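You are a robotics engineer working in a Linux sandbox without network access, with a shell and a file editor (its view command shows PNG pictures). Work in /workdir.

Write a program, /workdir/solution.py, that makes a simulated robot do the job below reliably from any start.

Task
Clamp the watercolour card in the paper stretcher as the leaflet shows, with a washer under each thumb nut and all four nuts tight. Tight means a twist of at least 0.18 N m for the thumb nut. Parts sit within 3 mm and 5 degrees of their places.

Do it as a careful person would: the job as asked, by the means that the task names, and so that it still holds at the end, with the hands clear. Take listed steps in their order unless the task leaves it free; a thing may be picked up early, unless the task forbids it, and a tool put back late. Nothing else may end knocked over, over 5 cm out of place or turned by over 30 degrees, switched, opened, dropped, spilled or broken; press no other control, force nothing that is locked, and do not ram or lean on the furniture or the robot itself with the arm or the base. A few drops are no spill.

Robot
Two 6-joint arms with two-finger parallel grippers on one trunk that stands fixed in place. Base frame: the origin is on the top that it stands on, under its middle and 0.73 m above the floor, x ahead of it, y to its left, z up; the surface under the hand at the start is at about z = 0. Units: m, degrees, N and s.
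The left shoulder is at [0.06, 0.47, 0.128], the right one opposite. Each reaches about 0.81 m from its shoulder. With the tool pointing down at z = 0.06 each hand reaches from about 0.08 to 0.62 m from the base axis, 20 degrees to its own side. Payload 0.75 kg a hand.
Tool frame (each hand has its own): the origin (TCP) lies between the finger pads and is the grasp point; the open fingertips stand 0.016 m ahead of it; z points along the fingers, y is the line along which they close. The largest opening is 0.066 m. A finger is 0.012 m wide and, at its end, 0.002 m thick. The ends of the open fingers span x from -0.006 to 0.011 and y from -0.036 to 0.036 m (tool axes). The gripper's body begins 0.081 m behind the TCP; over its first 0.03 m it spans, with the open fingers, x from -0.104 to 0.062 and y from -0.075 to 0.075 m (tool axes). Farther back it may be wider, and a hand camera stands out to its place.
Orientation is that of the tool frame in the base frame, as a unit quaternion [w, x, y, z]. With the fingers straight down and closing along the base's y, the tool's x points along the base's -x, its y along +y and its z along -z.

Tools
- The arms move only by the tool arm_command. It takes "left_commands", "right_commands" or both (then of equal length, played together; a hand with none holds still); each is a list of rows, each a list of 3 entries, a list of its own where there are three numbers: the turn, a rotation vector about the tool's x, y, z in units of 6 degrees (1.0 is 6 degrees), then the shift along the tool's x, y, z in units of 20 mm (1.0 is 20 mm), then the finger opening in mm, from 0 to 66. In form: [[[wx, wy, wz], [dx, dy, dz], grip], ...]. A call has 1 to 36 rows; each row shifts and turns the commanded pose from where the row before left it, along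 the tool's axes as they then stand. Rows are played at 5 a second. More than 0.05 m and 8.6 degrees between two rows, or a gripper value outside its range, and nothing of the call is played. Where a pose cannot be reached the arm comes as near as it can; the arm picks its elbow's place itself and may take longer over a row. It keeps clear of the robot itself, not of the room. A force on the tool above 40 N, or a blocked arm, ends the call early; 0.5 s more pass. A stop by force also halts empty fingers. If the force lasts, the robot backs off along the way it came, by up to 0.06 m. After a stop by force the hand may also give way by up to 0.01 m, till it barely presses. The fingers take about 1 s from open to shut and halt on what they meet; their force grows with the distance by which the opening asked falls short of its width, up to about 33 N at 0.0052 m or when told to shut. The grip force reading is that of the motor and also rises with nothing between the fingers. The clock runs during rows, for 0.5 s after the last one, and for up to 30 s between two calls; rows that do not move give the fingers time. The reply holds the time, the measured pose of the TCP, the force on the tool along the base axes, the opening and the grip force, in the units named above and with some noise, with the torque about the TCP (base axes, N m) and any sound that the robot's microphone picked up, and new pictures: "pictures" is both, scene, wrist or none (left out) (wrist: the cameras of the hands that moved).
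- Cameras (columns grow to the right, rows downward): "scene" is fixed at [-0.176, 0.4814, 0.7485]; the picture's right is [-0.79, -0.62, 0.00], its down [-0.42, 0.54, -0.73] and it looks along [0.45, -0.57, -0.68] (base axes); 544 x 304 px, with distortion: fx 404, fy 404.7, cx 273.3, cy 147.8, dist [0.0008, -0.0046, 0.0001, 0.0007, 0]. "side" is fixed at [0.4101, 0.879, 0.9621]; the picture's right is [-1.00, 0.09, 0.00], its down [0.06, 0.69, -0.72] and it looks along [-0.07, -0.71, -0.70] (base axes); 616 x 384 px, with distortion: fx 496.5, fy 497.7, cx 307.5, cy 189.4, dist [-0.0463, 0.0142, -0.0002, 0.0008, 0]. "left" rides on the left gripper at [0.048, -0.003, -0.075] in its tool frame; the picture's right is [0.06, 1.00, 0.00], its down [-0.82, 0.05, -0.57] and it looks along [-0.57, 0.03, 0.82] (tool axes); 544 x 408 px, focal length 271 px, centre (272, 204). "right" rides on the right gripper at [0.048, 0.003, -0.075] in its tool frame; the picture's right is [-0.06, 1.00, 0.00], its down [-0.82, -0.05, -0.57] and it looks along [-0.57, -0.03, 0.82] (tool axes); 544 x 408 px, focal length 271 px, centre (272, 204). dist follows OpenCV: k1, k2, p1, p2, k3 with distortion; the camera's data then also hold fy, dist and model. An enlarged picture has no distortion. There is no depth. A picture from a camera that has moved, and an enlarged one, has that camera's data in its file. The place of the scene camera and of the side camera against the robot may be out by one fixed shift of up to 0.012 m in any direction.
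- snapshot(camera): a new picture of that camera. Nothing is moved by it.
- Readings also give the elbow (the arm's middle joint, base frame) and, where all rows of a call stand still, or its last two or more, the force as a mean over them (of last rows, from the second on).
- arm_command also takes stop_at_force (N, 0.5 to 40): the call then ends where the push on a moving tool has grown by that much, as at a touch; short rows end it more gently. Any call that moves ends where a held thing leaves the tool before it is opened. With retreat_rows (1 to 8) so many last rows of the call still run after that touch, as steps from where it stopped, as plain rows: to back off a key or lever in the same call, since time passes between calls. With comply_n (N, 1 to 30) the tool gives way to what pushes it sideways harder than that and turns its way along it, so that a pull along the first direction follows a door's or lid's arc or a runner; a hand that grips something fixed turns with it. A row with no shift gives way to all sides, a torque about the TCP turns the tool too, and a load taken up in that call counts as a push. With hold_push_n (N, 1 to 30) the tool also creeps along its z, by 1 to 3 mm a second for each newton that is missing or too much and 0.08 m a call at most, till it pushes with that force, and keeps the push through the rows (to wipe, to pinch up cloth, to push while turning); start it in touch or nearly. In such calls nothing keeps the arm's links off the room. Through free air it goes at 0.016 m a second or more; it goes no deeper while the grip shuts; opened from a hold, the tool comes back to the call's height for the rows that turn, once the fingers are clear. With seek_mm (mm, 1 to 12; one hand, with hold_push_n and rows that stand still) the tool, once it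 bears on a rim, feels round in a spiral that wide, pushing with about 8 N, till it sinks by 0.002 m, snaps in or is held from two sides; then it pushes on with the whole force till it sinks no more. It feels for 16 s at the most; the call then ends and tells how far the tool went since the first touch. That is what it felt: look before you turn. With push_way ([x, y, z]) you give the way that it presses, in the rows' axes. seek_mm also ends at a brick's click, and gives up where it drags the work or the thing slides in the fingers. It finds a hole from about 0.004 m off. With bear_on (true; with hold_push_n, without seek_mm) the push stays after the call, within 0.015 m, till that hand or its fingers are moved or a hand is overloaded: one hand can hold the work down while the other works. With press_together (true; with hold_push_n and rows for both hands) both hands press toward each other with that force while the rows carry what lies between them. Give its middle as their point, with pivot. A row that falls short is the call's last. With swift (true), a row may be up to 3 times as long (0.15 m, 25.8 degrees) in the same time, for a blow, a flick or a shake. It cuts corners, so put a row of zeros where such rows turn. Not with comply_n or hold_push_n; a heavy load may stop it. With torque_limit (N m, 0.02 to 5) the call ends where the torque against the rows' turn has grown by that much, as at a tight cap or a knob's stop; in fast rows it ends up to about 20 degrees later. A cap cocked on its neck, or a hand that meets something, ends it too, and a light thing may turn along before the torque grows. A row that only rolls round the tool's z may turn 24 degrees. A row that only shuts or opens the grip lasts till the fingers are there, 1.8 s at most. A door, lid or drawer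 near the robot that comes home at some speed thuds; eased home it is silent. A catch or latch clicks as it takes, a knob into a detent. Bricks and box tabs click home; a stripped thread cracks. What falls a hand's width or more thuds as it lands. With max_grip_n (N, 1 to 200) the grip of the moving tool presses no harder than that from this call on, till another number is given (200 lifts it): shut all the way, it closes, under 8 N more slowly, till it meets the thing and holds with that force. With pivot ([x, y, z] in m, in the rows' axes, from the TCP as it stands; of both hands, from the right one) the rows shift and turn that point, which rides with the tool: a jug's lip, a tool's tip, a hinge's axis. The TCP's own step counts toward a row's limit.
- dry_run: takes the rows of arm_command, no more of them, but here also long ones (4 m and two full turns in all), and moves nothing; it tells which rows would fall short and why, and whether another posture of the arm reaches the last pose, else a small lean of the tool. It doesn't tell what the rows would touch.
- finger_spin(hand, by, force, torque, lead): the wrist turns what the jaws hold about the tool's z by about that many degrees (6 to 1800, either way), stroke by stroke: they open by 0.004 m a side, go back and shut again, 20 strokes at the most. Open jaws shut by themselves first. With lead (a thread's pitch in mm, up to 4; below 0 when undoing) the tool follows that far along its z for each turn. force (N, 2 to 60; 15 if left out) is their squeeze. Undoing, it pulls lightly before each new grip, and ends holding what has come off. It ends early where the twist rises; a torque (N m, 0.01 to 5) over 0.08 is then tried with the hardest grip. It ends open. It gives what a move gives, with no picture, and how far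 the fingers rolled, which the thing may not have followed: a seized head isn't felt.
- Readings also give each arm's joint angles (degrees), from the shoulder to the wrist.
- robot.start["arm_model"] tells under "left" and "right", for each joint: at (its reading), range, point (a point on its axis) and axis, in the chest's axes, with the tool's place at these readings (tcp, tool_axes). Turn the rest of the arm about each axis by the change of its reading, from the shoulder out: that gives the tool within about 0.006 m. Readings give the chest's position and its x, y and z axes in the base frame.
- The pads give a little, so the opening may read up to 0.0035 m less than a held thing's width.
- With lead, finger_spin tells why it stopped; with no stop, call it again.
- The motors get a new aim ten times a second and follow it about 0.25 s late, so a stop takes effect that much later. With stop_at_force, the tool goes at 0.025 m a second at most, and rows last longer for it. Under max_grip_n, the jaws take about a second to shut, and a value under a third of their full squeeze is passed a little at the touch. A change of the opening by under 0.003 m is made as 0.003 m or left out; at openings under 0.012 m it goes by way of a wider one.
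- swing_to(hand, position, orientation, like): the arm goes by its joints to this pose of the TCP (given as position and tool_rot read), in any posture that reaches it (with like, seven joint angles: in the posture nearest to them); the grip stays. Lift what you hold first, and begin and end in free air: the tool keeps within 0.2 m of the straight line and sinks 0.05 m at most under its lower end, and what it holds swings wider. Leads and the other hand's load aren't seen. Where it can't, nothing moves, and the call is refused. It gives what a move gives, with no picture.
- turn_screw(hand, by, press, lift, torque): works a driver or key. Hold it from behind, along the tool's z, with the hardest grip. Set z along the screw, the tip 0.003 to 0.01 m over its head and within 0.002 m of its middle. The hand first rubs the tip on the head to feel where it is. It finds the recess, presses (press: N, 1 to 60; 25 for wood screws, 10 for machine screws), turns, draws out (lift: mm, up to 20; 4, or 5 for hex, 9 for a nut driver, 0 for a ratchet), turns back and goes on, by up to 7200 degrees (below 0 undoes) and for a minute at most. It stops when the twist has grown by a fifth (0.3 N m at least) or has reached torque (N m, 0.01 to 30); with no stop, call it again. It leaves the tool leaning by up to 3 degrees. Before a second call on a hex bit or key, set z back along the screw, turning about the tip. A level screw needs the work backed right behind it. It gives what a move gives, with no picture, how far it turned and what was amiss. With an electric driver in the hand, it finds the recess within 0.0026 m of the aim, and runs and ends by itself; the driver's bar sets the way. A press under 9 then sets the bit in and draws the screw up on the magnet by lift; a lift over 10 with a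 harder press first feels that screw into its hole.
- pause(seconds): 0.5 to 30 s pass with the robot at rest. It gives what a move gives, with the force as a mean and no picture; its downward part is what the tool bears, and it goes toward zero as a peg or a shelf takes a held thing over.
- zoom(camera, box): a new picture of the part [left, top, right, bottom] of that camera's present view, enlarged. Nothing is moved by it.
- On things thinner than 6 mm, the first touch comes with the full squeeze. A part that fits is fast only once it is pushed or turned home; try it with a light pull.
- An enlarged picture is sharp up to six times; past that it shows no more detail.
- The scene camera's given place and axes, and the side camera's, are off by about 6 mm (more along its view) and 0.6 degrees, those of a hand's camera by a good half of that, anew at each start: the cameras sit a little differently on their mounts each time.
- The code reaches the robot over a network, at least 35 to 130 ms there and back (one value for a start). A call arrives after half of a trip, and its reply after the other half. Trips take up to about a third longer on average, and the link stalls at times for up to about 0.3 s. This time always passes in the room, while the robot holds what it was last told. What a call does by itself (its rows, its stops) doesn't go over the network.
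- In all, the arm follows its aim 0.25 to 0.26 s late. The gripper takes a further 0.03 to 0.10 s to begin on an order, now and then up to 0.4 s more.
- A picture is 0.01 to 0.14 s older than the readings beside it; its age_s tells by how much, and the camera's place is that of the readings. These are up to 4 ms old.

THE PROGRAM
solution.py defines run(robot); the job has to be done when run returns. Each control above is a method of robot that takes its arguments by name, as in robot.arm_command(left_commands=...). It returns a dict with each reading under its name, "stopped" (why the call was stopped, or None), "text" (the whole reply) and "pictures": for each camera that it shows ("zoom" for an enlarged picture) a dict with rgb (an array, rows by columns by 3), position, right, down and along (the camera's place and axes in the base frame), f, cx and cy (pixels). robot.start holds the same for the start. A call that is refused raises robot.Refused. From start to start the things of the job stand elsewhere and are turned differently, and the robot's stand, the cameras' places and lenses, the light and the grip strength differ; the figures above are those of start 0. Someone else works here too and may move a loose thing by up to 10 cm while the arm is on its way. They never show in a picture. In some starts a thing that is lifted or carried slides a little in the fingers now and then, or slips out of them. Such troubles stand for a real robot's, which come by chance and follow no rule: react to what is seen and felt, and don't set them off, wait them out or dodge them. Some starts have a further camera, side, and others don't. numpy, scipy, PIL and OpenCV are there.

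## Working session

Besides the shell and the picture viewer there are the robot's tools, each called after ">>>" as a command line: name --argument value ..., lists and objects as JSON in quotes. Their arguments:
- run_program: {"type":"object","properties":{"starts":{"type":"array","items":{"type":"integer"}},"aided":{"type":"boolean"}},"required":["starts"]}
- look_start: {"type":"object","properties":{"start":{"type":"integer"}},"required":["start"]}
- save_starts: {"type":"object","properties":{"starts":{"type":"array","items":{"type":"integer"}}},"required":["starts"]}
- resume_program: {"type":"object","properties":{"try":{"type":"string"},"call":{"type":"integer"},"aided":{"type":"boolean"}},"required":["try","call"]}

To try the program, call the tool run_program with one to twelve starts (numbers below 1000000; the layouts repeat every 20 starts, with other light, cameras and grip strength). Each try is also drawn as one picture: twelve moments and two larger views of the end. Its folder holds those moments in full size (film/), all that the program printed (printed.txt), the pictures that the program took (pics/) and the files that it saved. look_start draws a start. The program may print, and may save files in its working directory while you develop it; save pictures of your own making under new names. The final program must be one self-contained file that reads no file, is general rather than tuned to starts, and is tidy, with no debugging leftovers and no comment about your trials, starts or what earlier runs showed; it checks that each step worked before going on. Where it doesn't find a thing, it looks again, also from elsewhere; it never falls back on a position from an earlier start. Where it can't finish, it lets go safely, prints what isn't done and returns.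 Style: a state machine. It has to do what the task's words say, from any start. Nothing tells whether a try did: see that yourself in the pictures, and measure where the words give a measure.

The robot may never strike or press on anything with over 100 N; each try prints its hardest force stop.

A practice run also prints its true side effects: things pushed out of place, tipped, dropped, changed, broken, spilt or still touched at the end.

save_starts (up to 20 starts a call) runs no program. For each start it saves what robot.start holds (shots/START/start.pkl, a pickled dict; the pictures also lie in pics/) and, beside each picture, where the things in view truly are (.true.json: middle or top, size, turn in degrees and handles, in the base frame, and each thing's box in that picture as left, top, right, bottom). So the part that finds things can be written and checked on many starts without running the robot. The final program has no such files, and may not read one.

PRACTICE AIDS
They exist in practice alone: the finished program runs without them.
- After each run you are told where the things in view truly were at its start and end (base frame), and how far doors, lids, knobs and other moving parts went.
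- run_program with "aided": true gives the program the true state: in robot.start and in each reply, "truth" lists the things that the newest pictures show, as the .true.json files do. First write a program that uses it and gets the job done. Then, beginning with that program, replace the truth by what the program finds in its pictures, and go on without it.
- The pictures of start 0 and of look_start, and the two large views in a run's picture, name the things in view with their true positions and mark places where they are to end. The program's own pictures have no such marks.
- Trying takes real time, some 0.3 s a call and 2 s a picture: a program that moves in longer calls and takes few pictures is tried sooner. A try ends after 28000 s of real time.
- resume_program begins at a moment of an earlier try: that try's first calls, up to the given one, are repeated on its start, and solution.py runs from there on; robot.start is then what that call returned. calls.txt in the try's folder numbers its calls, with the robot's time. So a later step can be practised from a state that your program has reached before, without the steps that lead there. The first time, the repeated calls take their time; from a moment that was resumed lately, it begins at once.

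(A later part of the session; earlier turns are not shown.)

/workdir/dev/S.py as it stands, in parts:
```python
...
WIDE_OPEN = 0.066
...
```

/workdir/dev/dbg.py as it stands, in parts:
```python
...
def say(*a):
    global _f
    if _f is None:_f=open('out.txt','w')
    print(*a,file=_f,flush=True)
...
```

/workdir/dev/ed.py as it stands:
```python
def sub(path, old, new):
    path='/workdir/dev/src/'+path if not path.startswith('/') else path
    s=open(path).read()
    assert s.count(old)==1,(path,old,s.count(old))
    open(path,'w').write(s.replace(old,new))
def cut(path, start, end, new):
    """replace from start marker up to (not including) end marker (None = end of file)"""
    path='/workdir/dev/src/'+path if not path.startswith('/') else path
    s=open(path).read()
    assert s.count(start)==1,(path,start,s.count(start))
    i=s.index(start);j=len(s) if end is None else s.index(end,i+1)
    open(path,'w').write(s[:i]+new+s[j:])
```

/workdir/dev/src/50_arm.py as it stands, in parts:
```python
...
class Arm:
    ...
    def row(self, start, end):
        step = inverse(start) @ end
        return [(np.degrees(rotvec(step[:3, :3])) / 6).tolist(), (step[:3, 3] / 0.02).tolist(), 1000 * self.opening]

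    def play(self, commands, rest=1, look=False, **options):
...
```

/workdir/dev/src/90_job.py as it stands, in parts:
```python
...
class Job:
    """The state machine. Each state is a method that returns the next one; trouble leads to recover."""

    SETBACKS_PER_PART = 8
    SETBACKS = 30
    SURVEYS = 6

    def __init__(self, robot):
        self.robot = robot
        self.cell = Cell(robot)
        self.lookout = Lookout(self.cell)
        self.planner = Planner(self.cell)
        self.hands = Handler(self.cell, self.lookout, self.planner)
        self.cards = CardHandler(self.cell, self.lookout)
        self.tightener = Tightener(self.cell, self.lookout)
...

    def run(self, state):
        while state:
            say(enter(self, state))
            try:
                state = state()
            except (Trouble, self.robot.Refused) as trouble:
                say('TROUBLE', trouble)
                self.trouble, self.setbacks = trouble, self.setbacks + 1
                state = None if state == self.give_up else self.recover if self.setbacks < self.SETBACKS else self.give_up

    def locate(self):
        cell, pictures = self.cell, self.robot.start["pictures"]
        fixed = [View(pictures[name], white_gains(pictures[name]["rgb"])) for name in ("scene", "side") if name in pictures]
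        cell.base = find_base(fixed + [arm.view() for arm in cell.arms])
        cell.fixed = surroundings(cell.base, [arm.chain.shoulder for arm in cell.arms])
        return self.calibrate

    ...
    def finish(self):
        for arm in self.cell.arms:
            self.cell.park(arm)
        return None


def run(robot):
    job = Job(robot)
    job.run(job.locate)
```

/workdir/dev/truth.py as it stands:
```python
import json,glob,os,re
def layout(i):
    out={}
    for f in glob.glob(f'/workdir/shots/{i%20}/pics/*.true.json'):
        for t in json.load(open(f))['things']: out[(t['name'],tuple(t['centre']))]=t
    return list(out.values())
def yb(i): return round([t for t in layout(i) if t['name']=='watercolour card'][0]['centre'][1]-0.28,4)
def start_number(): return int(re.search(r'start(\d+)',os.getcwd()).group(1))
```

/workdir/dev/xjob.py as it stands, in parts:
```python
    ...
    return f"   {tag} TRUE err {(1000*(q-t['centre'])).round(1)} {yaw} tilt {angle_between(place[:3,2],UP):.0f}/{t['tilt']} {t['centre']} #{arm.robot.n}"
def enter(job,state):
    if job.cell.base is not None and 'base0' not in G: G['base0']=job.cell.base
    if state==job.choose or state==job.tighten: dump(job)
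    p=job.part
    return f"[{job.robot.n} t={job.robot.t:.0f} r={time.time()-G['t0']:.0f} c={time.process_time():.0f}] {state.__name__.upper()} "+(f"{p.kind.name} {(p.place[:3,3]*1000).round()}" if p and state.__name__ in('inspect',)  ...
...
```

```bash
cd /workdir; cat dev/dbg.py dev/off.py dev/ed.py dev/rd.py dev/t_pics.py dev/t_tr.py; cat dev/src/55_room.py dev/src/60_finding.py
```

```text
"""dev helpers used inside experiments"""
import pickle,sys,time,numpy as np,cv2
np.set_printoptions(precision=2,suppress=True,linewidth=220)
class Log:
    """logs calls without the rgb arrays (they are in pics/)"""
    def __init__(s,robot,name='log.pkl'):
        s.r=robot;s.start=robot.start;s.Refused=robot.Refused;s.n=0;s.t=robot.start['time_s']
        s.f=open(name,'wb');pickle.dump(('start',{},dict(robot.start)),s.f);s.f.flush()
    def __getattr__(s,name):
        fn=getattr(s.r,name)
        def call(**k):
            out=fn(**k);s.n+=1;s.t=out.get('time_s',s.t)
            o=dict(out)
            if o.get('pictures'): o['pictures']={c:{**{a:b for a,b in p.items() if a!='rgb'},'png':cv2.imencode('.png',np.asarray(p['rgb']),[cv2.IMWRITE_PNG_COMPRESSION,1])[1]} for c,p in o['pictures'].items()}
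            pickle.dump((name,k,o),s.f);s.f.flush()
            return out
        return call
_f=None
def say(*a):
    global _f
    if _f is None:_f=open('out.txt','w')
    print(*a,file=_f,flush=True)
def mm(d): return np.r_[np.degrees(d[:3]),1000*d[3:]]
def extra(o): return [l for l in o['text'].split('\n') if not l.startswith(('left_','right_','chest','time_s')) and 'joints allow' not in l]
"""offline helpers: rebuild shots from a run folder"""
import sys,pickle,time,glob; sys.path.insert(0,'/workdir/dev')
from S import *; import S; from rd import load,folder; from viz import *; from mont import mont; from dbg import mm; import truth
np.set_printoptions(precision=2,suppress=True,linewidth=220)
class Fake:
    def __init__(s,start): s.start=start
def with_rgb(run,i,o):
    d=folder(run)
    for c,p in (o.get('pictures') or {}).items():
        if 'png' in p: p['rgb']=cv2.imdecode(p['png'],1)
        if 'rgb' not in p: p['rgb']=cv2.imread(f'{d}/pics/{i:03d}_{c}.png')[...,::-1].copy()
    return o
def shot_of(arm,run,L,i):
    arm.note(with_rgb(run,i,L[i][2]));return arm.shot()
def cell_from(d):
    cell=Cell(Fake(d['start']));cell.base=d['base'];cell.fixed=surroundings(cell.base,[a.chain.shoulder for a in cell.arms])
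    for a in cell.arms:a.calibration.errors=d['cal'][a.name]
    return cell
def save(ims,cols,w=None): mont(ims,cols,'/workdir/dev/m.png',w)
def cell_ck(run,tag='survey'):
    d=pickle.load(open(folder(run)+f'/ck_{tag}.pkl','rb'));cell=Cell(Fake(d['start']));cell.base=d['base'];cell.fixed=surroundings(cell.base,[a.chain.shoulder for a in cell.arms])
    for a in cell.arms:a.calibration.errors=d['arms'][a.name]['errors'];a.calibration.covariance=d['arms'][a.name]['cov'];a.sightings=d['arms'][a.name]['sightings']
    for n,v in d['parts']:
        p=Part([k for k in KINDS if k.name==n][0],v['place']);vars(p).update(v);cell.parts.append(p)
    return cell
def view_at(cell,run,L,i):
    o=L[i][2];c=[c for c in (o.get('pictures') or {}) if c in('left','right')]
    if not c: return None,None
    a=getattr(cell,c[0]);return a,a.view(shot_of(a,run,L,i))
def ortho(view,base,z,x0,x1,y0,y1,res):
    xs=np.arange(x1,x0,-res);ys=np.arange(y1,y0,-res)
    P=apply(base,np.stack([*np.meshgrid(xs,ys,indexing='ij'),np.full((len(xs),len(ys)),z-BASE_TOP)],-1))
    px=view.project(P);im=np.ascontiguousarray(np.clip(view.sample(view.image,px),0,255)[...,::-1].astype(np.uint8))*view.shows(px)[...,None].astype(np.uint8)
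    for v in np.arange(np.ceil(x0/.05)*.05,x1,.05): cv2.line(im,(0,int((x1-v)/res)),(8,int((x1-v)/res)),(0,0,255),1);cv2.putText(im,'%.0f'%(v*1000),(10,int((x1-v)/res)+4),0,.35,(0,0,255),1)
    for v in np.arange(np.ceil(y0/.05)*.05,y1,.05): cv2.line(im,(int((y1-v)/res),0),(int((y1-v)/res),8),(0,0,255),1);cv2.putText(im,'%.0f'%(v*1000),(int((y1-v)/res)-10,20),0,.35,(0,0,255),1)
    return im
def job_at(run,n):
    """cell from the checkpoint of a job run at call n; L indexed by absolute call number"""
    d=pickle.load(open(sorted(glob.glob(folder(run)+f'/ck_{n:03d}_*.pkl'))[0],'rb'))
    cell=Cell(Fake(pickle.load(open(d['start'],'rb'))[2]));cell.base=d['base'];cell.fixed=d['fixed']
    for a in cell.arms:
        s=dict(d['arms'][a.name]);a.calibration.errors=s.pop('errors');a.calibration.covariance=s.pop('cov');s.pop('part');vars(a).update(s)
    for k,v in d['parts']:
        p=Part([x for x in KINDS if x.name==k][0],v['place']);vars(p).update(v);cell.parts.append(p)
    return cell
def sub(path, old, new):
    path='/workdir/dev/src/'+path if not path.startswith('/') else path
    s=open(path).read()
    assert s.count(old)==1,(path,old,s.count(old))
    open(path,'w').write(s.replace(old,new))
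def cut(path, start, end, new):
    """replace from start marker up to (not including) end marker (None = end of file)"""
    path='/workdir/dev/src/'+path if not path.startswith('/') else path
    s=open(path).read()
    assert s.count(start)==1,(path,start,s.count(start))
    i=s.index(start);j=len(s) if end is None else s.index(end,i+1)
    open(path,'w').write(s[:i]+new+s[j:])
import pickle,os,glob
def folder(run):
    p=f'/workdir/runs/{run}'
    return p if os.path.isdir(p) else sorted(glob.glob(p+'*'))[0]
def load(run):
    out=[]
    with open(folder(run)+'/log.pkl','rb') as f:
        while True:
            try: out.append(pickle.load(f))
            except (EOFError,pickle.UnpicklingError): break
    return out
def extra(o):
    return [l for l in o['text'].split('\n') if not (l.startswith(('left_','right_','chest','time_s')))]
"""t_pics.py run n0 [crop] calls..."""
from off import *
run=sys.argv[1];L=load(run);n0=int(sys.argv[2]);ims=[];a=sys.argv[3:];crop=a[0]=='crop';a=a[crop:]
for i in map(int,a):
    o=with_rgb(run,i-n0,L[i-n0][2])
    for c,p in (o.get('pictures') or {}).items():
        im=np.ascontiguousarray(p['rgb'][...,::-1])
        if crop: im=cv2.resize(im[50:250,152:392],None,fx=2,fy=2,interpolation=cv2.INTER_CUBIC)
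        label(im,f'{i} {c}');ims.append(im)
    print(i,L[i-n0][0],o['stopped'],'gap',o.get('left_finger_gap'),o.get('right_finger_gap'))
save(ims,min(len(ims),3 if len(ims)<10 else 4),400 if len(ims)<10 else 320)
from off import *
run=sys.argv[1];name=sys.argv[2];L=load(run);last=None
for i,(n,k,o) in enumerate(L):
    T=[(t['centre'],t['yaw'],t['tilt']) for t in o.get('truth') or [] if name in t['name']]
    if T and T!=last: print(i,o['time_s'],T,o['right_position'],o['left_position']);last=T
# ---------------------------------------------------------------- what stands in the way

def solid(place, half, radius=0.0):
    """A box whose upright edges are rounded off by a radius, which adds to its size."""
    return inverse(place), np.array(half, float), radius


def clearance(solids, points, pads=0.0):
    """The least distance from the points to the solids; below zero where they overlap."""
    back, half, radius = (np.array(part) for part in zip(*solids))
    x, y, z = (np.abs(back[:, :3, :3] @ points.T + back[:, :3, 3:]) - half[..., None]).transpose(1, 0, 2)
    flat = np.sqrt(np.maximum(x, 0) ** 2 + np.maximum(y, 0) ** 2) + np.minimum(np.maximum(x, y), 0) - radius[:, None]
    outside = np.sqrt(np.maximum(flat, 0) ** 2 + np.maximum(z, 0) ** 2)
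    return (outside + np.minimum(np.maximum(flat, z), 0) - pads).min()


def hand_solids(tool):
    """Fingertips, fingers and body of a nearly shut hand."""
    return [solid(tool @ pose((0.002, 0, -0.002)), (0.017, 0.035, 0.018)),
            solid(tool @ pose((0, 0, -0.05)), (0.033, 0.06, 0.03)),
            solid(tool @ pose((-0.02, 0, -0.135)), (0.088, 0.08, 0.06))]


def surroundings(base, shoulders):
    """Table, board and base, the robot's own posts, and the zones past the board's edges that the hands keep out of."""
    floor = base @ pose(-BASE_TOP * UP)
    solids = [solid(floor @ pose(-0.1 * UP), (2, 2, 0.1)),
              solid(floor, (*BOARD_HALF, BOARD_TOP)),
              solid(floor, (*BASE_HALF, BASE_TOP)),
              solid(floor, (BASE_HALF[0] + 0.012, 0.021, BASE_TOP - 0.01)),
              solid(floor, (0.021, BASE_HALF[1] + 0.012, BASE_TOP - 0.01)),
              solid(floor @ pose((BOARD_HALF[0] + 0.02, 0, 0), about(LEFT, 35)) @ pose(0.1 * AHEAD), (0.1, 2, 0.4)),
              solid(floor @ pose(-(BOARD_HALF[1] + 0.27) * LEFT), (2, 0.1, 1)),
              solid(floor @ pose((BOARD_HALF[1] + 0.35) * LEFT), (BOARD_HALF[0], 0.3, 0.095))]
    solids += [solid(base @ pose(stud), (0, 0, STUD_HEIGHT), STUD_RADIUS) for stud in STUDS]
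    solids += [solid(pose(shoulder), (0, 0, 0.1), 0.09) for shoulder in shoulders]
    return solids + [solid(np.eye(4), (0, 0, 1), 0.06)]


# ---------------------------------------------------------------- finding things

class Plan:
    """The work top from above at some height, pieced together from views."""

    CELL = 0.003

    def __init__(self, views, height, middle=(0.35, -0.07), reach=(0.35, 0.68)):
        self.views = views
        axes = [np.arange(at - far, at + far, self.CELL) for at, far in zip(middle, reach)]
        self.points = np.stack([*np.meshgrid(*axes, indexing="ij"), np.full((len(axes[0]), len(axes[1])), height)], -1)
        self.pixels = [view.project(self.points) for view in views]
        self.weights = []
        for view, pixels in zip(views, self.pixels):
            sight = view.camera[:3, 3] - self.points
            self.weights.append(view.shows(pixels) * (sight[..., 2] / np.linalg.norm(sight, axis=2)) ** 3)

    def layers(self, colour):
        return [view.sample(view.likely(colour), pixels) for view, pixels in zip(self.views, self.pixels)]

    def blend(self, layers):
        votes = sum(layer * weight for layer, weight in zip(layers, self.weights))
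        return (votes / (sum(self.weights) + 0.02)).astype(np.float32)

    def share(self, colour):
        """From -1 to 1: whether each cell has this colour; 0 where no view shows it."""
        layers = [2 * layer - 1 for layer in self.layers(colour)]
        if colour == "brass":
            layers = [np.maximum(layer, 1.3 * view.sample(view.glare, pixels) - 1)
                      for layer, view, pixels in zip(layers, self.views, self.pixels)]
        return self.blend(layers)

    def stencil(self, half, radius, yaw, border):
        """Weights for the mean over a turned and rounded rectangle, less that over a border round it."""
        reach = int((np.hypot(*half) + radius + 1.5 * border) / self.CELL) + 1
        cells = self.CELL * np.stack(np.mgrid[-reach:reach + 1, -reach:reach + 1], -1)
        past = np.abs(cells @ about(UP, yaw)[:2, :2]) - half
        away = np.linalg.norm(np.maximum(past, 0), axis=2) + np.minimum(past.max(2), 0) - radius
        inside = ramp(away, self.CELL / 2, -self.CELL / 2)
        around = ramp(away, border + self.CELL / 2, border - self.CELL / 2) - inside
        return (inside / inside.sum() - 0.5 * around / around.sum()).astype(np.float32)

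    def rate(self, share, half, radius, border):
        """For each cell, how well the outline fits there at the best yaw (1 at most), and that yaw."""
        yaws = np.arange(-90, 90, 180 if radius else 3)
        ratings = np.array([cv2.filter2D(share, -1, self.stencil(np.array(half), radius, yaw, border),
                                         borderType=cv2.BORDER_CONSTANT) for yaw in yaws])
        return ratings.max(0) / 1.5, yaws[ratings.argmax(0)]

    def dark_spots(self):
        """For each cell, by how much a washer there would be darker than all that lies round it."""
        layers = []
        for layer in self.layers("dark"):
            layer = cv2.GaussianBlur(layer, (0, 0), 0.5)
            steps = [np.roll(layer, np.round(2 * way[:2]).astype(int), (0, 1))
                     - np.roll(layer, np.round(4.7 * way[:2]).astype(int), (0, 1))
                     for way in (about(UP, angle)[:, 0] for angle in range(0, 360, 45))]
            layers.append(np.clip(np.sort(steps, 0)[1:3].mean(0) / 0.15, -0.3, 1))
        return self.blend(layers)


def find_base(views):
    """A wooden rectangle with the board's colour round it, or None."""
    plan = Plan(views, BASE_TOP)
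    ratings, yaws = plan.rate((plan.share("wood") - plan.share("board")) / 2, BASE_HALF, 0, 0.03)
    cell = np.unravel_index(ratings.argmax(), ratings.shape)
    if ratings[cell] < 0.3:
        return None
    place = pose(plan.points[cell], about(UP, yaws[cell]))
    shape, doubt = base_shape(), spread([0.01, 0.01, 4], [0.015, 0.015, 0.0001])
    fits = [Fit([view], shape, place @ pose(axes=about(UP, yaw)), doubt, (12, 8, 5, 3))
            for view in views for yaw in (-5, 0, 5)]
    fit = max(fits, key=lambda fit: (fit.support - 0.4) * fit.count)
    if fit.support < 0.6:
        return place
    return pose(np.r_[fit.place[:2, 3], place[2, 3]], about(UP, heading(fit.place[:3, 0])))


def telling_views(kind, views, place, count=3):
    """Those few views that show a part best, and from the most different sides."""
    worth, sights = [], []
    for view in views:
        sight = place[:3, 3] - view.camera[:3, 3]
        shown = view.shows(view.project(apply(place, kind.cloud))).mean()
        worth.append(shown ** 2 * (sight @ view.camera[:3, 2] > 0) * np.sqrt(abs(unit(sight)[2])) / (sight @ sight))
        sights.append(sight)
    chosen = []
    while len(chosen) < count and max(worth) > 0.5:
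        chosen.append(int(np.argmax(worth)))
        worth = [value * ramp(angle_between(sight, sights[chosen[-1]]), 0, 30) for value, sight in zip(worth, sights)]
    return [views[index] for index in chosen]


def rated_fit(kind, views, guess, covariance, reaches, others=()):
    """A fit with a rating from 0 to 1 for how well it explains the views."""
    fit = Fit(views, kind.shape, guess, covariance, reaches, others)
    fit.rating = fit.support
    if kind is not WASHER and views:
        fit.rating = (fit.support + np.mean([overlap(view, kind.shape, fit.place, others) for view in views])) / 2
    return fit


def identify(kind, views, rough, others=()):
    """Tries the ways in which a part may lie about a rough place, and returns the best fit."""
    views = telling_views(kind, views, rough)
    doubt = spread({NUT: 15, CARD: (1, 1, 5)}.get(kind, 6), [0.006, 0.006, 0.008])
    reaches = (12, 7, 4) if kind.radius else (18, 10, 5)
    guesses = [rough @ pose(axes=stance) for stance in kind.stances]
    guesses += [rough @ pose(about(UP, yaw) @ (0.006, 0, 0)) for yaw in range(0, 360, 60) if kind.radius]
    fits = []
    for guess in guesses:
        fits.append(rated_fit(kind, views, guess, doubt, reaches, others))
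        if len(fits) == 2 and max(fit.rating for fit in fits) > 0.9:
            break
    best = sorted(fits, key=lambda fit: -fit.rating)[:3]
    return max((rated_fit(kind, views, fit.place, doubt, (5, 3, 3), others) for fit in best), key=lambda fit: fit.rating)


def search(kind, views, allowed, others=(), **window):
    """Fits of the things that look like this kind of part, the likeliest first."""
    plan = Plan(views, 0.04 if kind is CARD else 0.02, **window)
    if kind is WASHER:
        ratings, yaws = plan.dark_spots(), np.zeros(plan.points.shape[:2])
    else:
        ratings, yaws = plan.rate(plan.share(kind.shape.colour), kind.half[:2], 0.85 * kind.radius,
                                  0.02 if kind is CARD else 0.009)
    ratings = ratings * allowed(plan.points)
    for _ in range(2 * len(kind.seats) + 1):
        cell = np.unravel_index(ratings.argmax(), ratings.shape)
        if ratings[cell] < (0.12 if kind is NUT else 0.3):
            return
        rough = pose(plan.points[cell], about(UP, yaws[cell]))
        yield identify(kind, views, rough, others)
        ratings[(np.abs(apply(inverse(rough), plan.points)[..., :2]) < kind.size[:2] + 0.008).all(2)] = 0
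```

```bash
cd /workdir; python3 - <<'E'
import sys; sys.path.insert(0,'dev')
from ed import *
sub('50_arm.py','(step[:3, 3] / 0.02).tolist(), 1000 * self.opening]','(step[:3, 3] / 0.02).tolist(),\n                1000 * float(np.clip(self.opening, 0, WIDE_OPEN))]')
cut('90_job.py','    def run(self, state):','    def locate(self):','''    def run(self, state):
        for _ in range(self.STEPS):
            say(enter(self, state))
            try:
                state = state()
            except (Trouble, self.robot.Refused) as trouble:
                say('TROUBLE', trouble)
                self.trouble, self.setbacks = trouble, self.setbacks + 1
                state = self.recover if self.setbacks < self.SETBACKS else None
            if state is None:
                break
        self.finish()

''')
sub('90_job.py','    SETBACKS = 30\n','    SETBACKS = 30\n    STEPS = 400\n')
s=open('dev/dbg.py').read()
s=s.replace("            out=fn(**k);","            watchdog();out=fn(**k);")
s=s.replace("class Log:","T0=time.time();LIMIT=[2700]\ndef watchdog():\n    if time.time()-T0>LIMIT[0]: say('WATCHDOG');raise RuntimeError('watchdog')\nclass Log:")
open('dev/dbg.py','w').write(s)
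s=open('dev/xjob.py').read()
s=s.replace("def enter(job,state):\n","def enter(job,state):\n    watchdog()\n")
open('dev/xjob.py','w').write(s)
E
grep -n "CHOOSE" runs/020_start6/out.txt | sed -n 9,20p; sed -n '/^\[298 /,$p' runs/020_start6/out.txt | cut -c1-200 | head -150
```

```text
202:[196 t=498 r=347 c=42] CHOOSE 
230:[217 t=537 r=377 c=44] CHOOSE 
273:[257 t=620 r=437 c=47] CHOOSE 
316:[298 t=709 r=501 c=51] CHOOSE 
375:[347 t=788 r=570 c=55] CHOOSE 
407:[371 t=835 r=602 c=59] CHOOSE 
423:[382 t=862 r=615 c=60] CHOOSE 
455:[402 t=908 r=643 c=62] CHOOSE 
503:[447 t=1017 r=714 c=72] CHOOSE 
[298 t=709 r=501 c=51] CHOOSE 
[298 t=709 r=501 c=51] INSPECT thumb nut [206. -71.  20.]
   inspect thumb nut [205.85 -71.35  20.15] tilt 0 0.91 [0.93 0.9 ]
[300 t=717 r=505 c=51] PLAN 
   move right cost 3 seat 0 pitch 0 [ 1.  0. 11.] [ 276.18 -167.53   70.27]
[300 t=717 r=505 c=51] TAKE 
   check thumb nut 0.90 0.74 [ 0.32 -0.13 -0.   -0.12 -0.75  0.58]     TRUE err [-0.2 -0.5  0.7]  tilt 0/0 [0.208, -0.076, 0.02] #301
   check thumb nut 0.90 0.78 [ 0.2  -0.2  -0.   -0.05  0.08  0.29]     TRUE err [-0.3 -0.4  1. ]  tilt 0/0 [0.208, -0.076, 0.02] #303
   at grasp [ 0.45 -0.14  0.    0.3   0.46 -1.2 ] [0.6 0.7 2.5]
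   check thumb nut 0.90 0.82 [ 0.17 -0.17 -0.   -0.06 -0.21 -0.37]     TRUE err [-0.3 -0.6  0.6]  tilt 0/0 [0.208, -0.076, 0.02] #304
   shut gap 23.2
   grip thumb nut 0.94 0.94 0.85 [-0.3  -0.3   0.05 -1.74  0.02 -1.79] gap 23.2
   lifted TRUE err [-0.1 -0.6  1.1]  tilt 0/0 [0.207, -0.077, 0.049] #306
[306 t=727 r=511 c=52] SEAT 
   grip thumb nut 0.91 0.92 0.77 [-0.09  0.06  0.   -0.02  0.02  0.08] gap 23.2
   brought TRUE err [-0.2 -0.4  1.1]  tilt 0/0 [0.282, -0.172, 0.087] #307
   base 0.87 0.35 51 [-0.   -0.    0.   -0.59  0.61  0.  ]
   lower 4 [ 0.   -0.05 -0.13  0.23 -0.72  0.74] [-0.6  0.7 -3.9]     TRUE err [-1. -1.  1.]  tilt 0/0 [0.279, -0.171, 0.081] #311
   lower -1 [ 0.27 -0.25  0.05  0.66  1.19  1.79] [ 0.   1.3 11.8]     TRUE err [-0.6 -1.   1.1]  tilt 0/0 [0.279, -0.169, 0.077] #315
   lower -6 [ 0.81 -0.36  0.09  1.15  2.47  4.78] [-0.8  0.4 14.5]     TRUE err [-1.1 -0.7  0.1]  tilt 1/10 [0.28, -0.168, 0.076] #316
   grip thumb nut 0.96 0.98 0.96 [-0.16 10.24  0.04  0.06  0.   -0.8 ] gap 23.2
   depth 0.3
   lower 12 [-0.47  0.49 -0.03 -1.42 -2.07 -4.93] [-0.4 -0.5 -4.2]     TRUE err [-0.8 -0.4  0.3]  tilt 1/12 [0.277, -0.173, 0.084] #317
   grip thumb nut 0.94 0.95 0.94 [ 0.2  11.4  -0.06  0.01  0.01 -0.85] gap 23.0
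   measured 0.94 0.94 0 [-0.1   0.05  0.   -0.03 -0.05  0.07]     TRUE err [-0.8 -0.4  1.3]  tilt 12/12 [0.277, -0.173, 0.084] #317
   base 0.84 0.39 45 [-0.   -0.   -0.03 -0.69 -0.06  0.  ]
   lower 4 [ 0.02 -0.03  0.17 -0.49 -0.3  -0.59] [ 0.6 -0.1 -4.2]     TRUE err [-0.5 -0.6  0.7]  tilt 0/0 [0.277, -0.171, 0.08] #320
   lower -1 [ 0.44 -0.12 -0.13  0.42  1.57  1.59] [-2.3 -0.3  8. ]     TRUE err [-0.6 -0.6  0.9]  tilt 0/0 [0.278, -0.169, 0.077] #324
   lower -6 [ 0.71 -0.4  -0.03  1.11  2.74  5.1 ] [-2.1 -1.3 13.7]     TRUE err [-0.9 -0.4  0.4]  tilt 1/7 [0.279, -0.168, 0.076] #325
   grip thumb nut 0.92 0.91 0.88 [-0.02  7.78  0.05 -0.    0.02 -0.69] gap 23.0
   depth 0.2
   lower 12 [-0.55  0.05  0.25 -0.48 -2.33 -2.98] [-0.2  0.2 -3.4]     TRUE err [-0.5 -0.7  0.3]  tilt 1/8 [0.277, -0.173, 0.086] #326
   grip thumb nut 0.91 0.88 0.85 [-0.07  7.99  0.11  0.01  0.04 -0.72] gap 23.0
   measured 0.90 0.83 0 [-0.07  0.05 -0.   -0.03 -0.06  0.06]     TRUE err [-0.7 -0.8  1.1]  tilt 9/8 [0.277, -0.173, 0.086] #326
   base 0.83 0.62 61 [-0.   -0.    0.08  0.49  0.3   0.  ]
   lower 4 [-0.07  0.05 -0.05 -0.01  0.55 -0.36] [ 3.4  5.8 -0.7]     TRUE err [-0.4 -0.5  0.9]  tilt 0/0 [0.278, -0.17, 0.08] #327
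   lower -1 [ 0.38 -0.03 -0.24  0.39  1.53  1.51] [0.  0.6 8.9]     TRUE err [-1.  -0.5  0.8]  tilt 0/0 [0.279, -0.169, 0.077] #331
   lower -6 [ 0.7  -0.61  0.42  1.04  2.53  4.46] [-0.5  1.2 10.9]     TRUE err [-0.3 -1.5 -0.2]  tilt 1/11 [0.279, -0.167, 0.076] #332
   grip thumb nut 0.85 0.79 0.70 [ 0.17 11.75 -0.41 -0.17 -0.02 -1.34] gap 22.8
   depth 0.1
   lower 12 [-0.52  0.1   0.19 -1.57 -4.03 -3.26] [-0.9 -1.4 -3.7]     TRUE err [-1.  -1.2 -0. ]  tilt 1/15 [0.277, -0.174, 0.086] #333
   grip thumb nut 0.58 0.33 0.17 [ 1.65  3.72 -0.4  -2.55  0.39  3.21] gap 22.8
   measured 0.81 0.36 2 [-6.22  6.24 -1.33 -0.21 -1.98  2.2 ]     TRUE err [ 0.2  0.  -0. ]  tilt 13/15 [0.277, -0.174, 0.086] #335
   base 0.86 0.75 90 [ 0.   -0.   -0.07  0.5  -0.18 -0.  ]
   lower 4 [ 0.15  0.34 -0.06  0.22 -0.37 -0.48] [ 3.2  4.9 -1.7]     TRUE err [ 0.2  0.5 -0.2]  tilt 0/2 [0.278, -0.172, 0.081] #337
   lower -1 [-0.   -0.03  0.01  0.13  0.22 -1.05] [2.4 0.5 2.8]     TRUE err [ 0.1  0.1 -0.8]  tilt 0/3 [0.278, -0.171, 0.076] #338
   lower -6 [-0.23  0.31  0.16  0.16  0.78 -1.38] [-0.9 -2.9  6.4]     TRUE err [ 0.1  0.6 -0.1]  tilt 0/0 [0.278, -0.171, 0.07] #339
   grip thumb nut 0.86 0.82 0.75 [ 0.42 -0.02  0.5   1.2   0.35 -1.9 ] gap 22.8
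   depth 6.4
   lower -7 [ 0.02 -0.    0.02  0.31  0.46 -0.45] [ 4.8  4.7 -2.1]     TRUE err [ 0.3  0.3 -0.2]  tilt 0/0 [0.278, -0.171, 0.07] #340
   grip thumb nut 0.87 0.84 0.82 [ 0.32  0.32  0.6   1.19  0.34 -1.91] gap 22.8
   depth 6.5 of 13.0
[342 t=773 r=562 c=55] VERIFY 
   base 0.82 0.71 145 [-0.   -0.   -0.03 -0.58  0.07  0.04]
   seated? 0.89 0.91 2 [ 0.37  0.23  0.   -0.28 -0.15  6.48]     TRUE err [-0.9 -0.2  0.8]  tilt 0/0 [0.278, -0.171, 0.07] #345
[345 t=783 r=567 c=55] TIGHTEN 
[345 t=783 r=567 c=55] VERIFY 
   base 0.45 0.24 88 [ 0.   -0.   -0.38  0.52 -0.51 -0.  ]
   seated? 0.89 0.90 2 [-0.21  0.15 -0.   -0.24 -0.04  6.09]     TRUE err [-0.9 -0.1  0.4]  tilt 0/0 [0.278, -0.171, 0.07] #347
[347 t=788 r=570 c=55] CHOOSE 
[347 t=788 r=570 c=55] INSPECT thumb nut [512. 107.  20.]
   inspect thumb nut [511.12 107.13  20.61] tilt 0 0.89 [0.89 0.91]
[350 t=800 r=577 c=58] PLAN 
   move left cost 5 seat 3 pitch 10 [ 1.78  0.   10.96] [439.5   59.07  70.34]
[350 t=800 r=577 c=58] TAKE 
   check thumb nut 0.89 0.85 [-0.02  0.13 -0.   -0.54  0.3  -0.79]     TRUE err [-0.6  0.3 -0.2]  tilt 0/0 [0.513, 0.103, 0.02] #351
   check thumb nut 0.90 0.85 [-0.13 -0.04 -0.    0.41 -0.16  0.58]     TRUE err [-0.2  0.2  0.4]  tilt 0/0 [0.513, 0.103, 0.02] #353
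   at grasp [-0.06 -0.14  0.06  0.33 -0.01 -1.16] [ 3.8 -3.9  3.5]
   check thumb nut 0.91 0.86 [-0.   -0.01 -0.    0.01 -0.02 -0.01]     TRUE err [-0.1  0.2  0.4]  tilt 0/0 [0.513, 0.103, 0.02] #356
   shut gap 24.7
   grip thumb nut 0.96 1.00 0.99 [ 0.25  0.35 -0.13 -0.24 -0.02 -0.12] gap 24.7
   lifted TRUE err [-0.4  0.7  1.3]  tilt 1/1 [0.512, 0.103, 0.045] #358
[358 t=814 r=585 c=58] SEAT 
   grip thumb nut 0.92 0.97 0.91 [-0.02 -0.15 -0.   -0.01 -0.01 -0.01] gap 24.7
   brought TRUE err [0.  0.5 0.8]  tilt 1/1 [0.439, 0.053, 0.091] #359
   base 0.91 0.35 28 [-0.   -0.   -0.12  0.   -0.02  0.  ]
   lower 4 [ 0.08 -0.12 -0.1  -0.13 -0.08  0.11] [ 0.1 -0.6  1.6]     TRUE err [-0.5  0.6  0.5]  tilt 0/0 [0.442, 0.054, 0.081] #361
   lower -1 [ 0.29  0.05 -0.09  0.16  0.22 -1.26] [ 0.2 -1.1  0.5]     TRUE err [-0.2 -0.   1.1]  tilt 0/0 [0.442, 0.055, 0.074] #363
   lower -6 [-0.05  0.12  0.37  0.09  0.17 -0.27] [ 3.  -3.9  7.1]     TRUE err [-0.3 -0.1  1.1]  tilt 0/0 [0.442, 0.055, 0.07] #364
   grip thumb nut 0.86 0.91 0.70 [ 0.19  0.05 -0.09  0.08 -0.01  0.06] gap 24.7
   depth 6.3
   lower -7 [-0.1   0.07  0.21  0.14  0.19  0.5 ] [ 2.3 -2.5  6.6]     TRUE err [-0.2 -0.1  0.8]  tilt 0/0 [0.442, 0.055, 0.07] #365
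   grip thumb nut 0.84 0.88 0.64 [ 0.28  0.1  -0.11  0.1  -0.01  0.04] gap 24.5
   depth 6.5 of 13.0
[367 t=825 r=596 c=59] VERIFY 
   base 0.93 0.92 132 [ 0.   -0.   -0.02 -0.54 -0.23  0.02]
   seated? 0.86 0.82 2 [-0.03  0.28 -0.    0.41  0.42  6.64]     TRUE err [-0.4 -0.1  1. ]  tilt 0/0 [0.442, 0.055, 0.07] #369
[369 t=830 r=599 c=59] TIGHTEN 
[369 t=830 r=599 c=59] VERIFY 
   base 0.94 0.53 114 [ 0.   -0.    0.15  0.49  0.23 -0.  ]
   seated? 0.89 0.90 2 [-0.18 -0.19 -0.    0.1  -0.15  5.54]     TRUE err [-0.6 -0.3 -0.1]  tilt 0/0 [0.442, 0.055, 0.07] #371
[371 t=835 r=602 c=59] CHOOSE 
[371 t=835 r=602 c=59] INSPECT thumb nut [139. 162.   9.]
   inspect thumb nut [138.9  162.18   9.65] tilt 0 0.91 [0.91 0.93]
[373 t=846 r=607 c=60] PLAN 
   move left cost 10 seat 1 pitch 10 [ 0.91  0.   10.96] [275.44  59.25  70.34]
[373 t=846 r=607 c=60] TAKE 
   check thumb nut 0.90 0.80 [-0.04 -0.15 -0.    0.13  0.21  0.26]     TRUE err [-0.2 -0.1  1.9]  tilt 0/0 [0.141, 0.158, 0.008] #374
   check thumb nut 0.88 0.74 [-0.08 -0.17 -0.    0.19 -0.02 -0.37]     TRUE err [ 0.  -0.1  1.5]  tilt 0/0 [0.141, 0.158, 0.008] #375
   at grasp [-0.02  0.2  -0.15 -1.19  0.39 -0.28] [-1.2 -0.8  3. ]
   check thumb nut 0.87 0.71 [-0.08 -0.29 -0.   -0.08 -0.   -0.02]     TRUE err [-0.  -0.1  1.5]  tilt 0/0 [0.141, 0.158, 0.008] #376
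   shut gap 24.9
   grip thumb nut 0.85 0.80 0.59 [ 0.39  0.65  0.07  0.58  0.04 -0.57] gap 24.9
   lifted TRUE err [-0.4 -0.4  1.8]  tilt 1/0 [0.141, 0.161, 0.037] #378
[378 t=856 r=612 c=60] SEAT 
TROUBLE the left arm was stopped on its way
[379 t=858 r=614 c=60] RECOVER 
[382 t=862 r=615 c=60] CHOOSE 
[382 t=862 r=615 c=60] INSPECT thumb nut [175. 246.   9.]
   inspect thumb nut [174.   245.61   9.56] tilt 0 0.90 [0.9  0.91]
[384 t=870 r=619 c=61] PLAN 
   move left cost 3 seat 1 pitch 0 [ 1.  0. 11.] [275.44  59.25  70.34]
[384 t=870 r=619 c=61] TAKE 
   check thumb nut 0.89 0.75 [-0.16 -0.   -0.    0.19 -0.67 -0.13]     TRUE err [-0.1 -0.5  1.4]  tilt 0/0 [0.176, 0.241, 0.008] #385
   check thumb nut 0.89 0.79 [-0.13  0.01 -0.   -0.08  0.01 -0.21]     TRUE err [-0.2 -0.5  1.2]  tilt 0/0 [0.176, 0.241, 0.008] #386
   at grasp [-0.06 -0.14 -0.11 -0.56 -0.45  0.56] [ 0.1 -1.4  3.2]
   check thumb nut 0.90 0.82 [-0.03  0.02  0.   -0.02  0.28  0.21]     TRUE err [-0.2 -0.2  1.4]  tilt 0/0 [0.176, 0.241, 0.008] #387
   shut gap 24.9
   grip thumb nut 0.88 0.85 0.80 [-0.15  0.29  0.02 -0.34  0.01 -0.73] gap 24.9
   lifted TRUE err [-0.6 -0.1  0.8]  tilt 0/0 [0.175, 0.242, 0.038] #389
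[389 t=882 r=625 c=61] SEAT 
   grip thumb nut 0.89 0.91 0.83 [ 0.44 -0.17 -0.04  0.   -0.01 -0.01] gap 24.9
   brought TRUE err [0.2 0.3 0.9]  tilt 0/0 [0.277, 0.054, 0.089] #390
   base 0.88 0.34 56 [ 0.   -0.   -0.02 -0.45 -0.27  0.  ]
   lower 4 [ 0.06 -0.17 -0.13 -0.27 -0.4  -0.21] [ 0.6 -1.7  1.9]     TRUE err [-0.3  0.3  1.1]  tilt 0/0 [0.277, 0.054, 0.08] #393
   lower -1 [-0.03 -0.21 -0.08 -0.1   0.19  1.17] [ 0.4 -1.4  2.7]     TRUE err [-0.1 -0.1  1.5]  tilt 0/0 [0.277, 0.055, 0.076] #394
   lower -6 [-0.01 -0.17 -0.04  0.54  0.38 -0.07] [-0.6 -1.4  4.1]     TRUE err [-0.5  0.1  1.3]  tilt 0/0 [0.278, 0.055, 0.07] #395
   grip thumb nut 0.90 0.92 0.83 [ 0.06  0.11 -0.   -0.19  0.    0.15] gap 24.7
   depth 6.2
   lower -7 [-0.02 -0.16 -0.03  0.63  0.38  0.93] [-1.1  0.   6.7]     TRUE err [-0.4  0.   1.3]  tilt 0/0 [0.278, 0.055, 0.07] #396
   grip thumb nut 0.91 0.93 0.85 [ 0.24  0.12 -0.02 -0.2  -0.    0.16] gap 24.7
   depth 6.2 of 13.0
[398 t=896 r=637 c=62] VERIFY 
   base 0.87 0.53 121 [ 0.    0.    0.07  0.97 -0.14  0.01]
   seated? 0.90 0.87 2 [-0.16 -0.32  0.   -0.16  0.8   7.27]     TRUE err [-0.4  0.2  1.6]  tilt 0/0 [0.278, 0.055, 0.07] #400
[400 t=902 r=640 c=62] TIGHTEN 
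[400 t=902 r=640 c=62] VERIFY 
   base 0.92 0.79 54 [-0.   -0.   -0.03 -0.29  1.05 -0.01]
   seated? 0.89 0.85 2 [ 0.05 -0.   -0.    0.34  0.25  5.79]     TRUE err [-0.1  0.8  0.1]  tilt 0/0 [0.278, 0.055, 0.07] #402
[402 t=908 r=643 c=62] CHOOSE 
[402 t=908 r=643 c=62] INSPECT thumb nut [208. 103.  92.]
   inspect thumb nut [197.64  97.97  92.63] tilt 12 0.07 [0.   0.14]
   inspect thumb nut [186.96 123.77  11.22] tilt 24 0.84 [0.93 0.79]
[407 t=929 r=655 c=67] PLAN 
   move left cost 44 seat None pitch 20 [ 0.83  0.   10.85] [222.56 -13.11  21.82]
[407 t=929 r=656 c=67] TAKE 
   check thumb nut 0.92 0.94 [ 0.01  0.04  0.    0.03 -0.3   0.76]     TRUE err [-0.2  0.   2. ]  tilt 24/24 [0.189, 0.119, 0.01] #409
   check thumb nut 0.94 0.97 [-0.02 -0.01 -0.01 -0.07  0.07  0.34]     TRUE err [-0.2  0.1  2.3]  tilt 24/24 [0.189, 0.119, 0.01] #410
   at grasp [-0.09 -0.21  0.12  0.65 -0.95 -0.22] [ 1.6 -0.5  1.9]
   check thumb nut 0.92 0.92 [ 0.03 -0.01  0.01 -0.03 -0.51 -0.2 ]     TRUE err [-0.3 -0.4  2.1]  tilt 24/24 [0.189, 0.119, 0.01] #411
```

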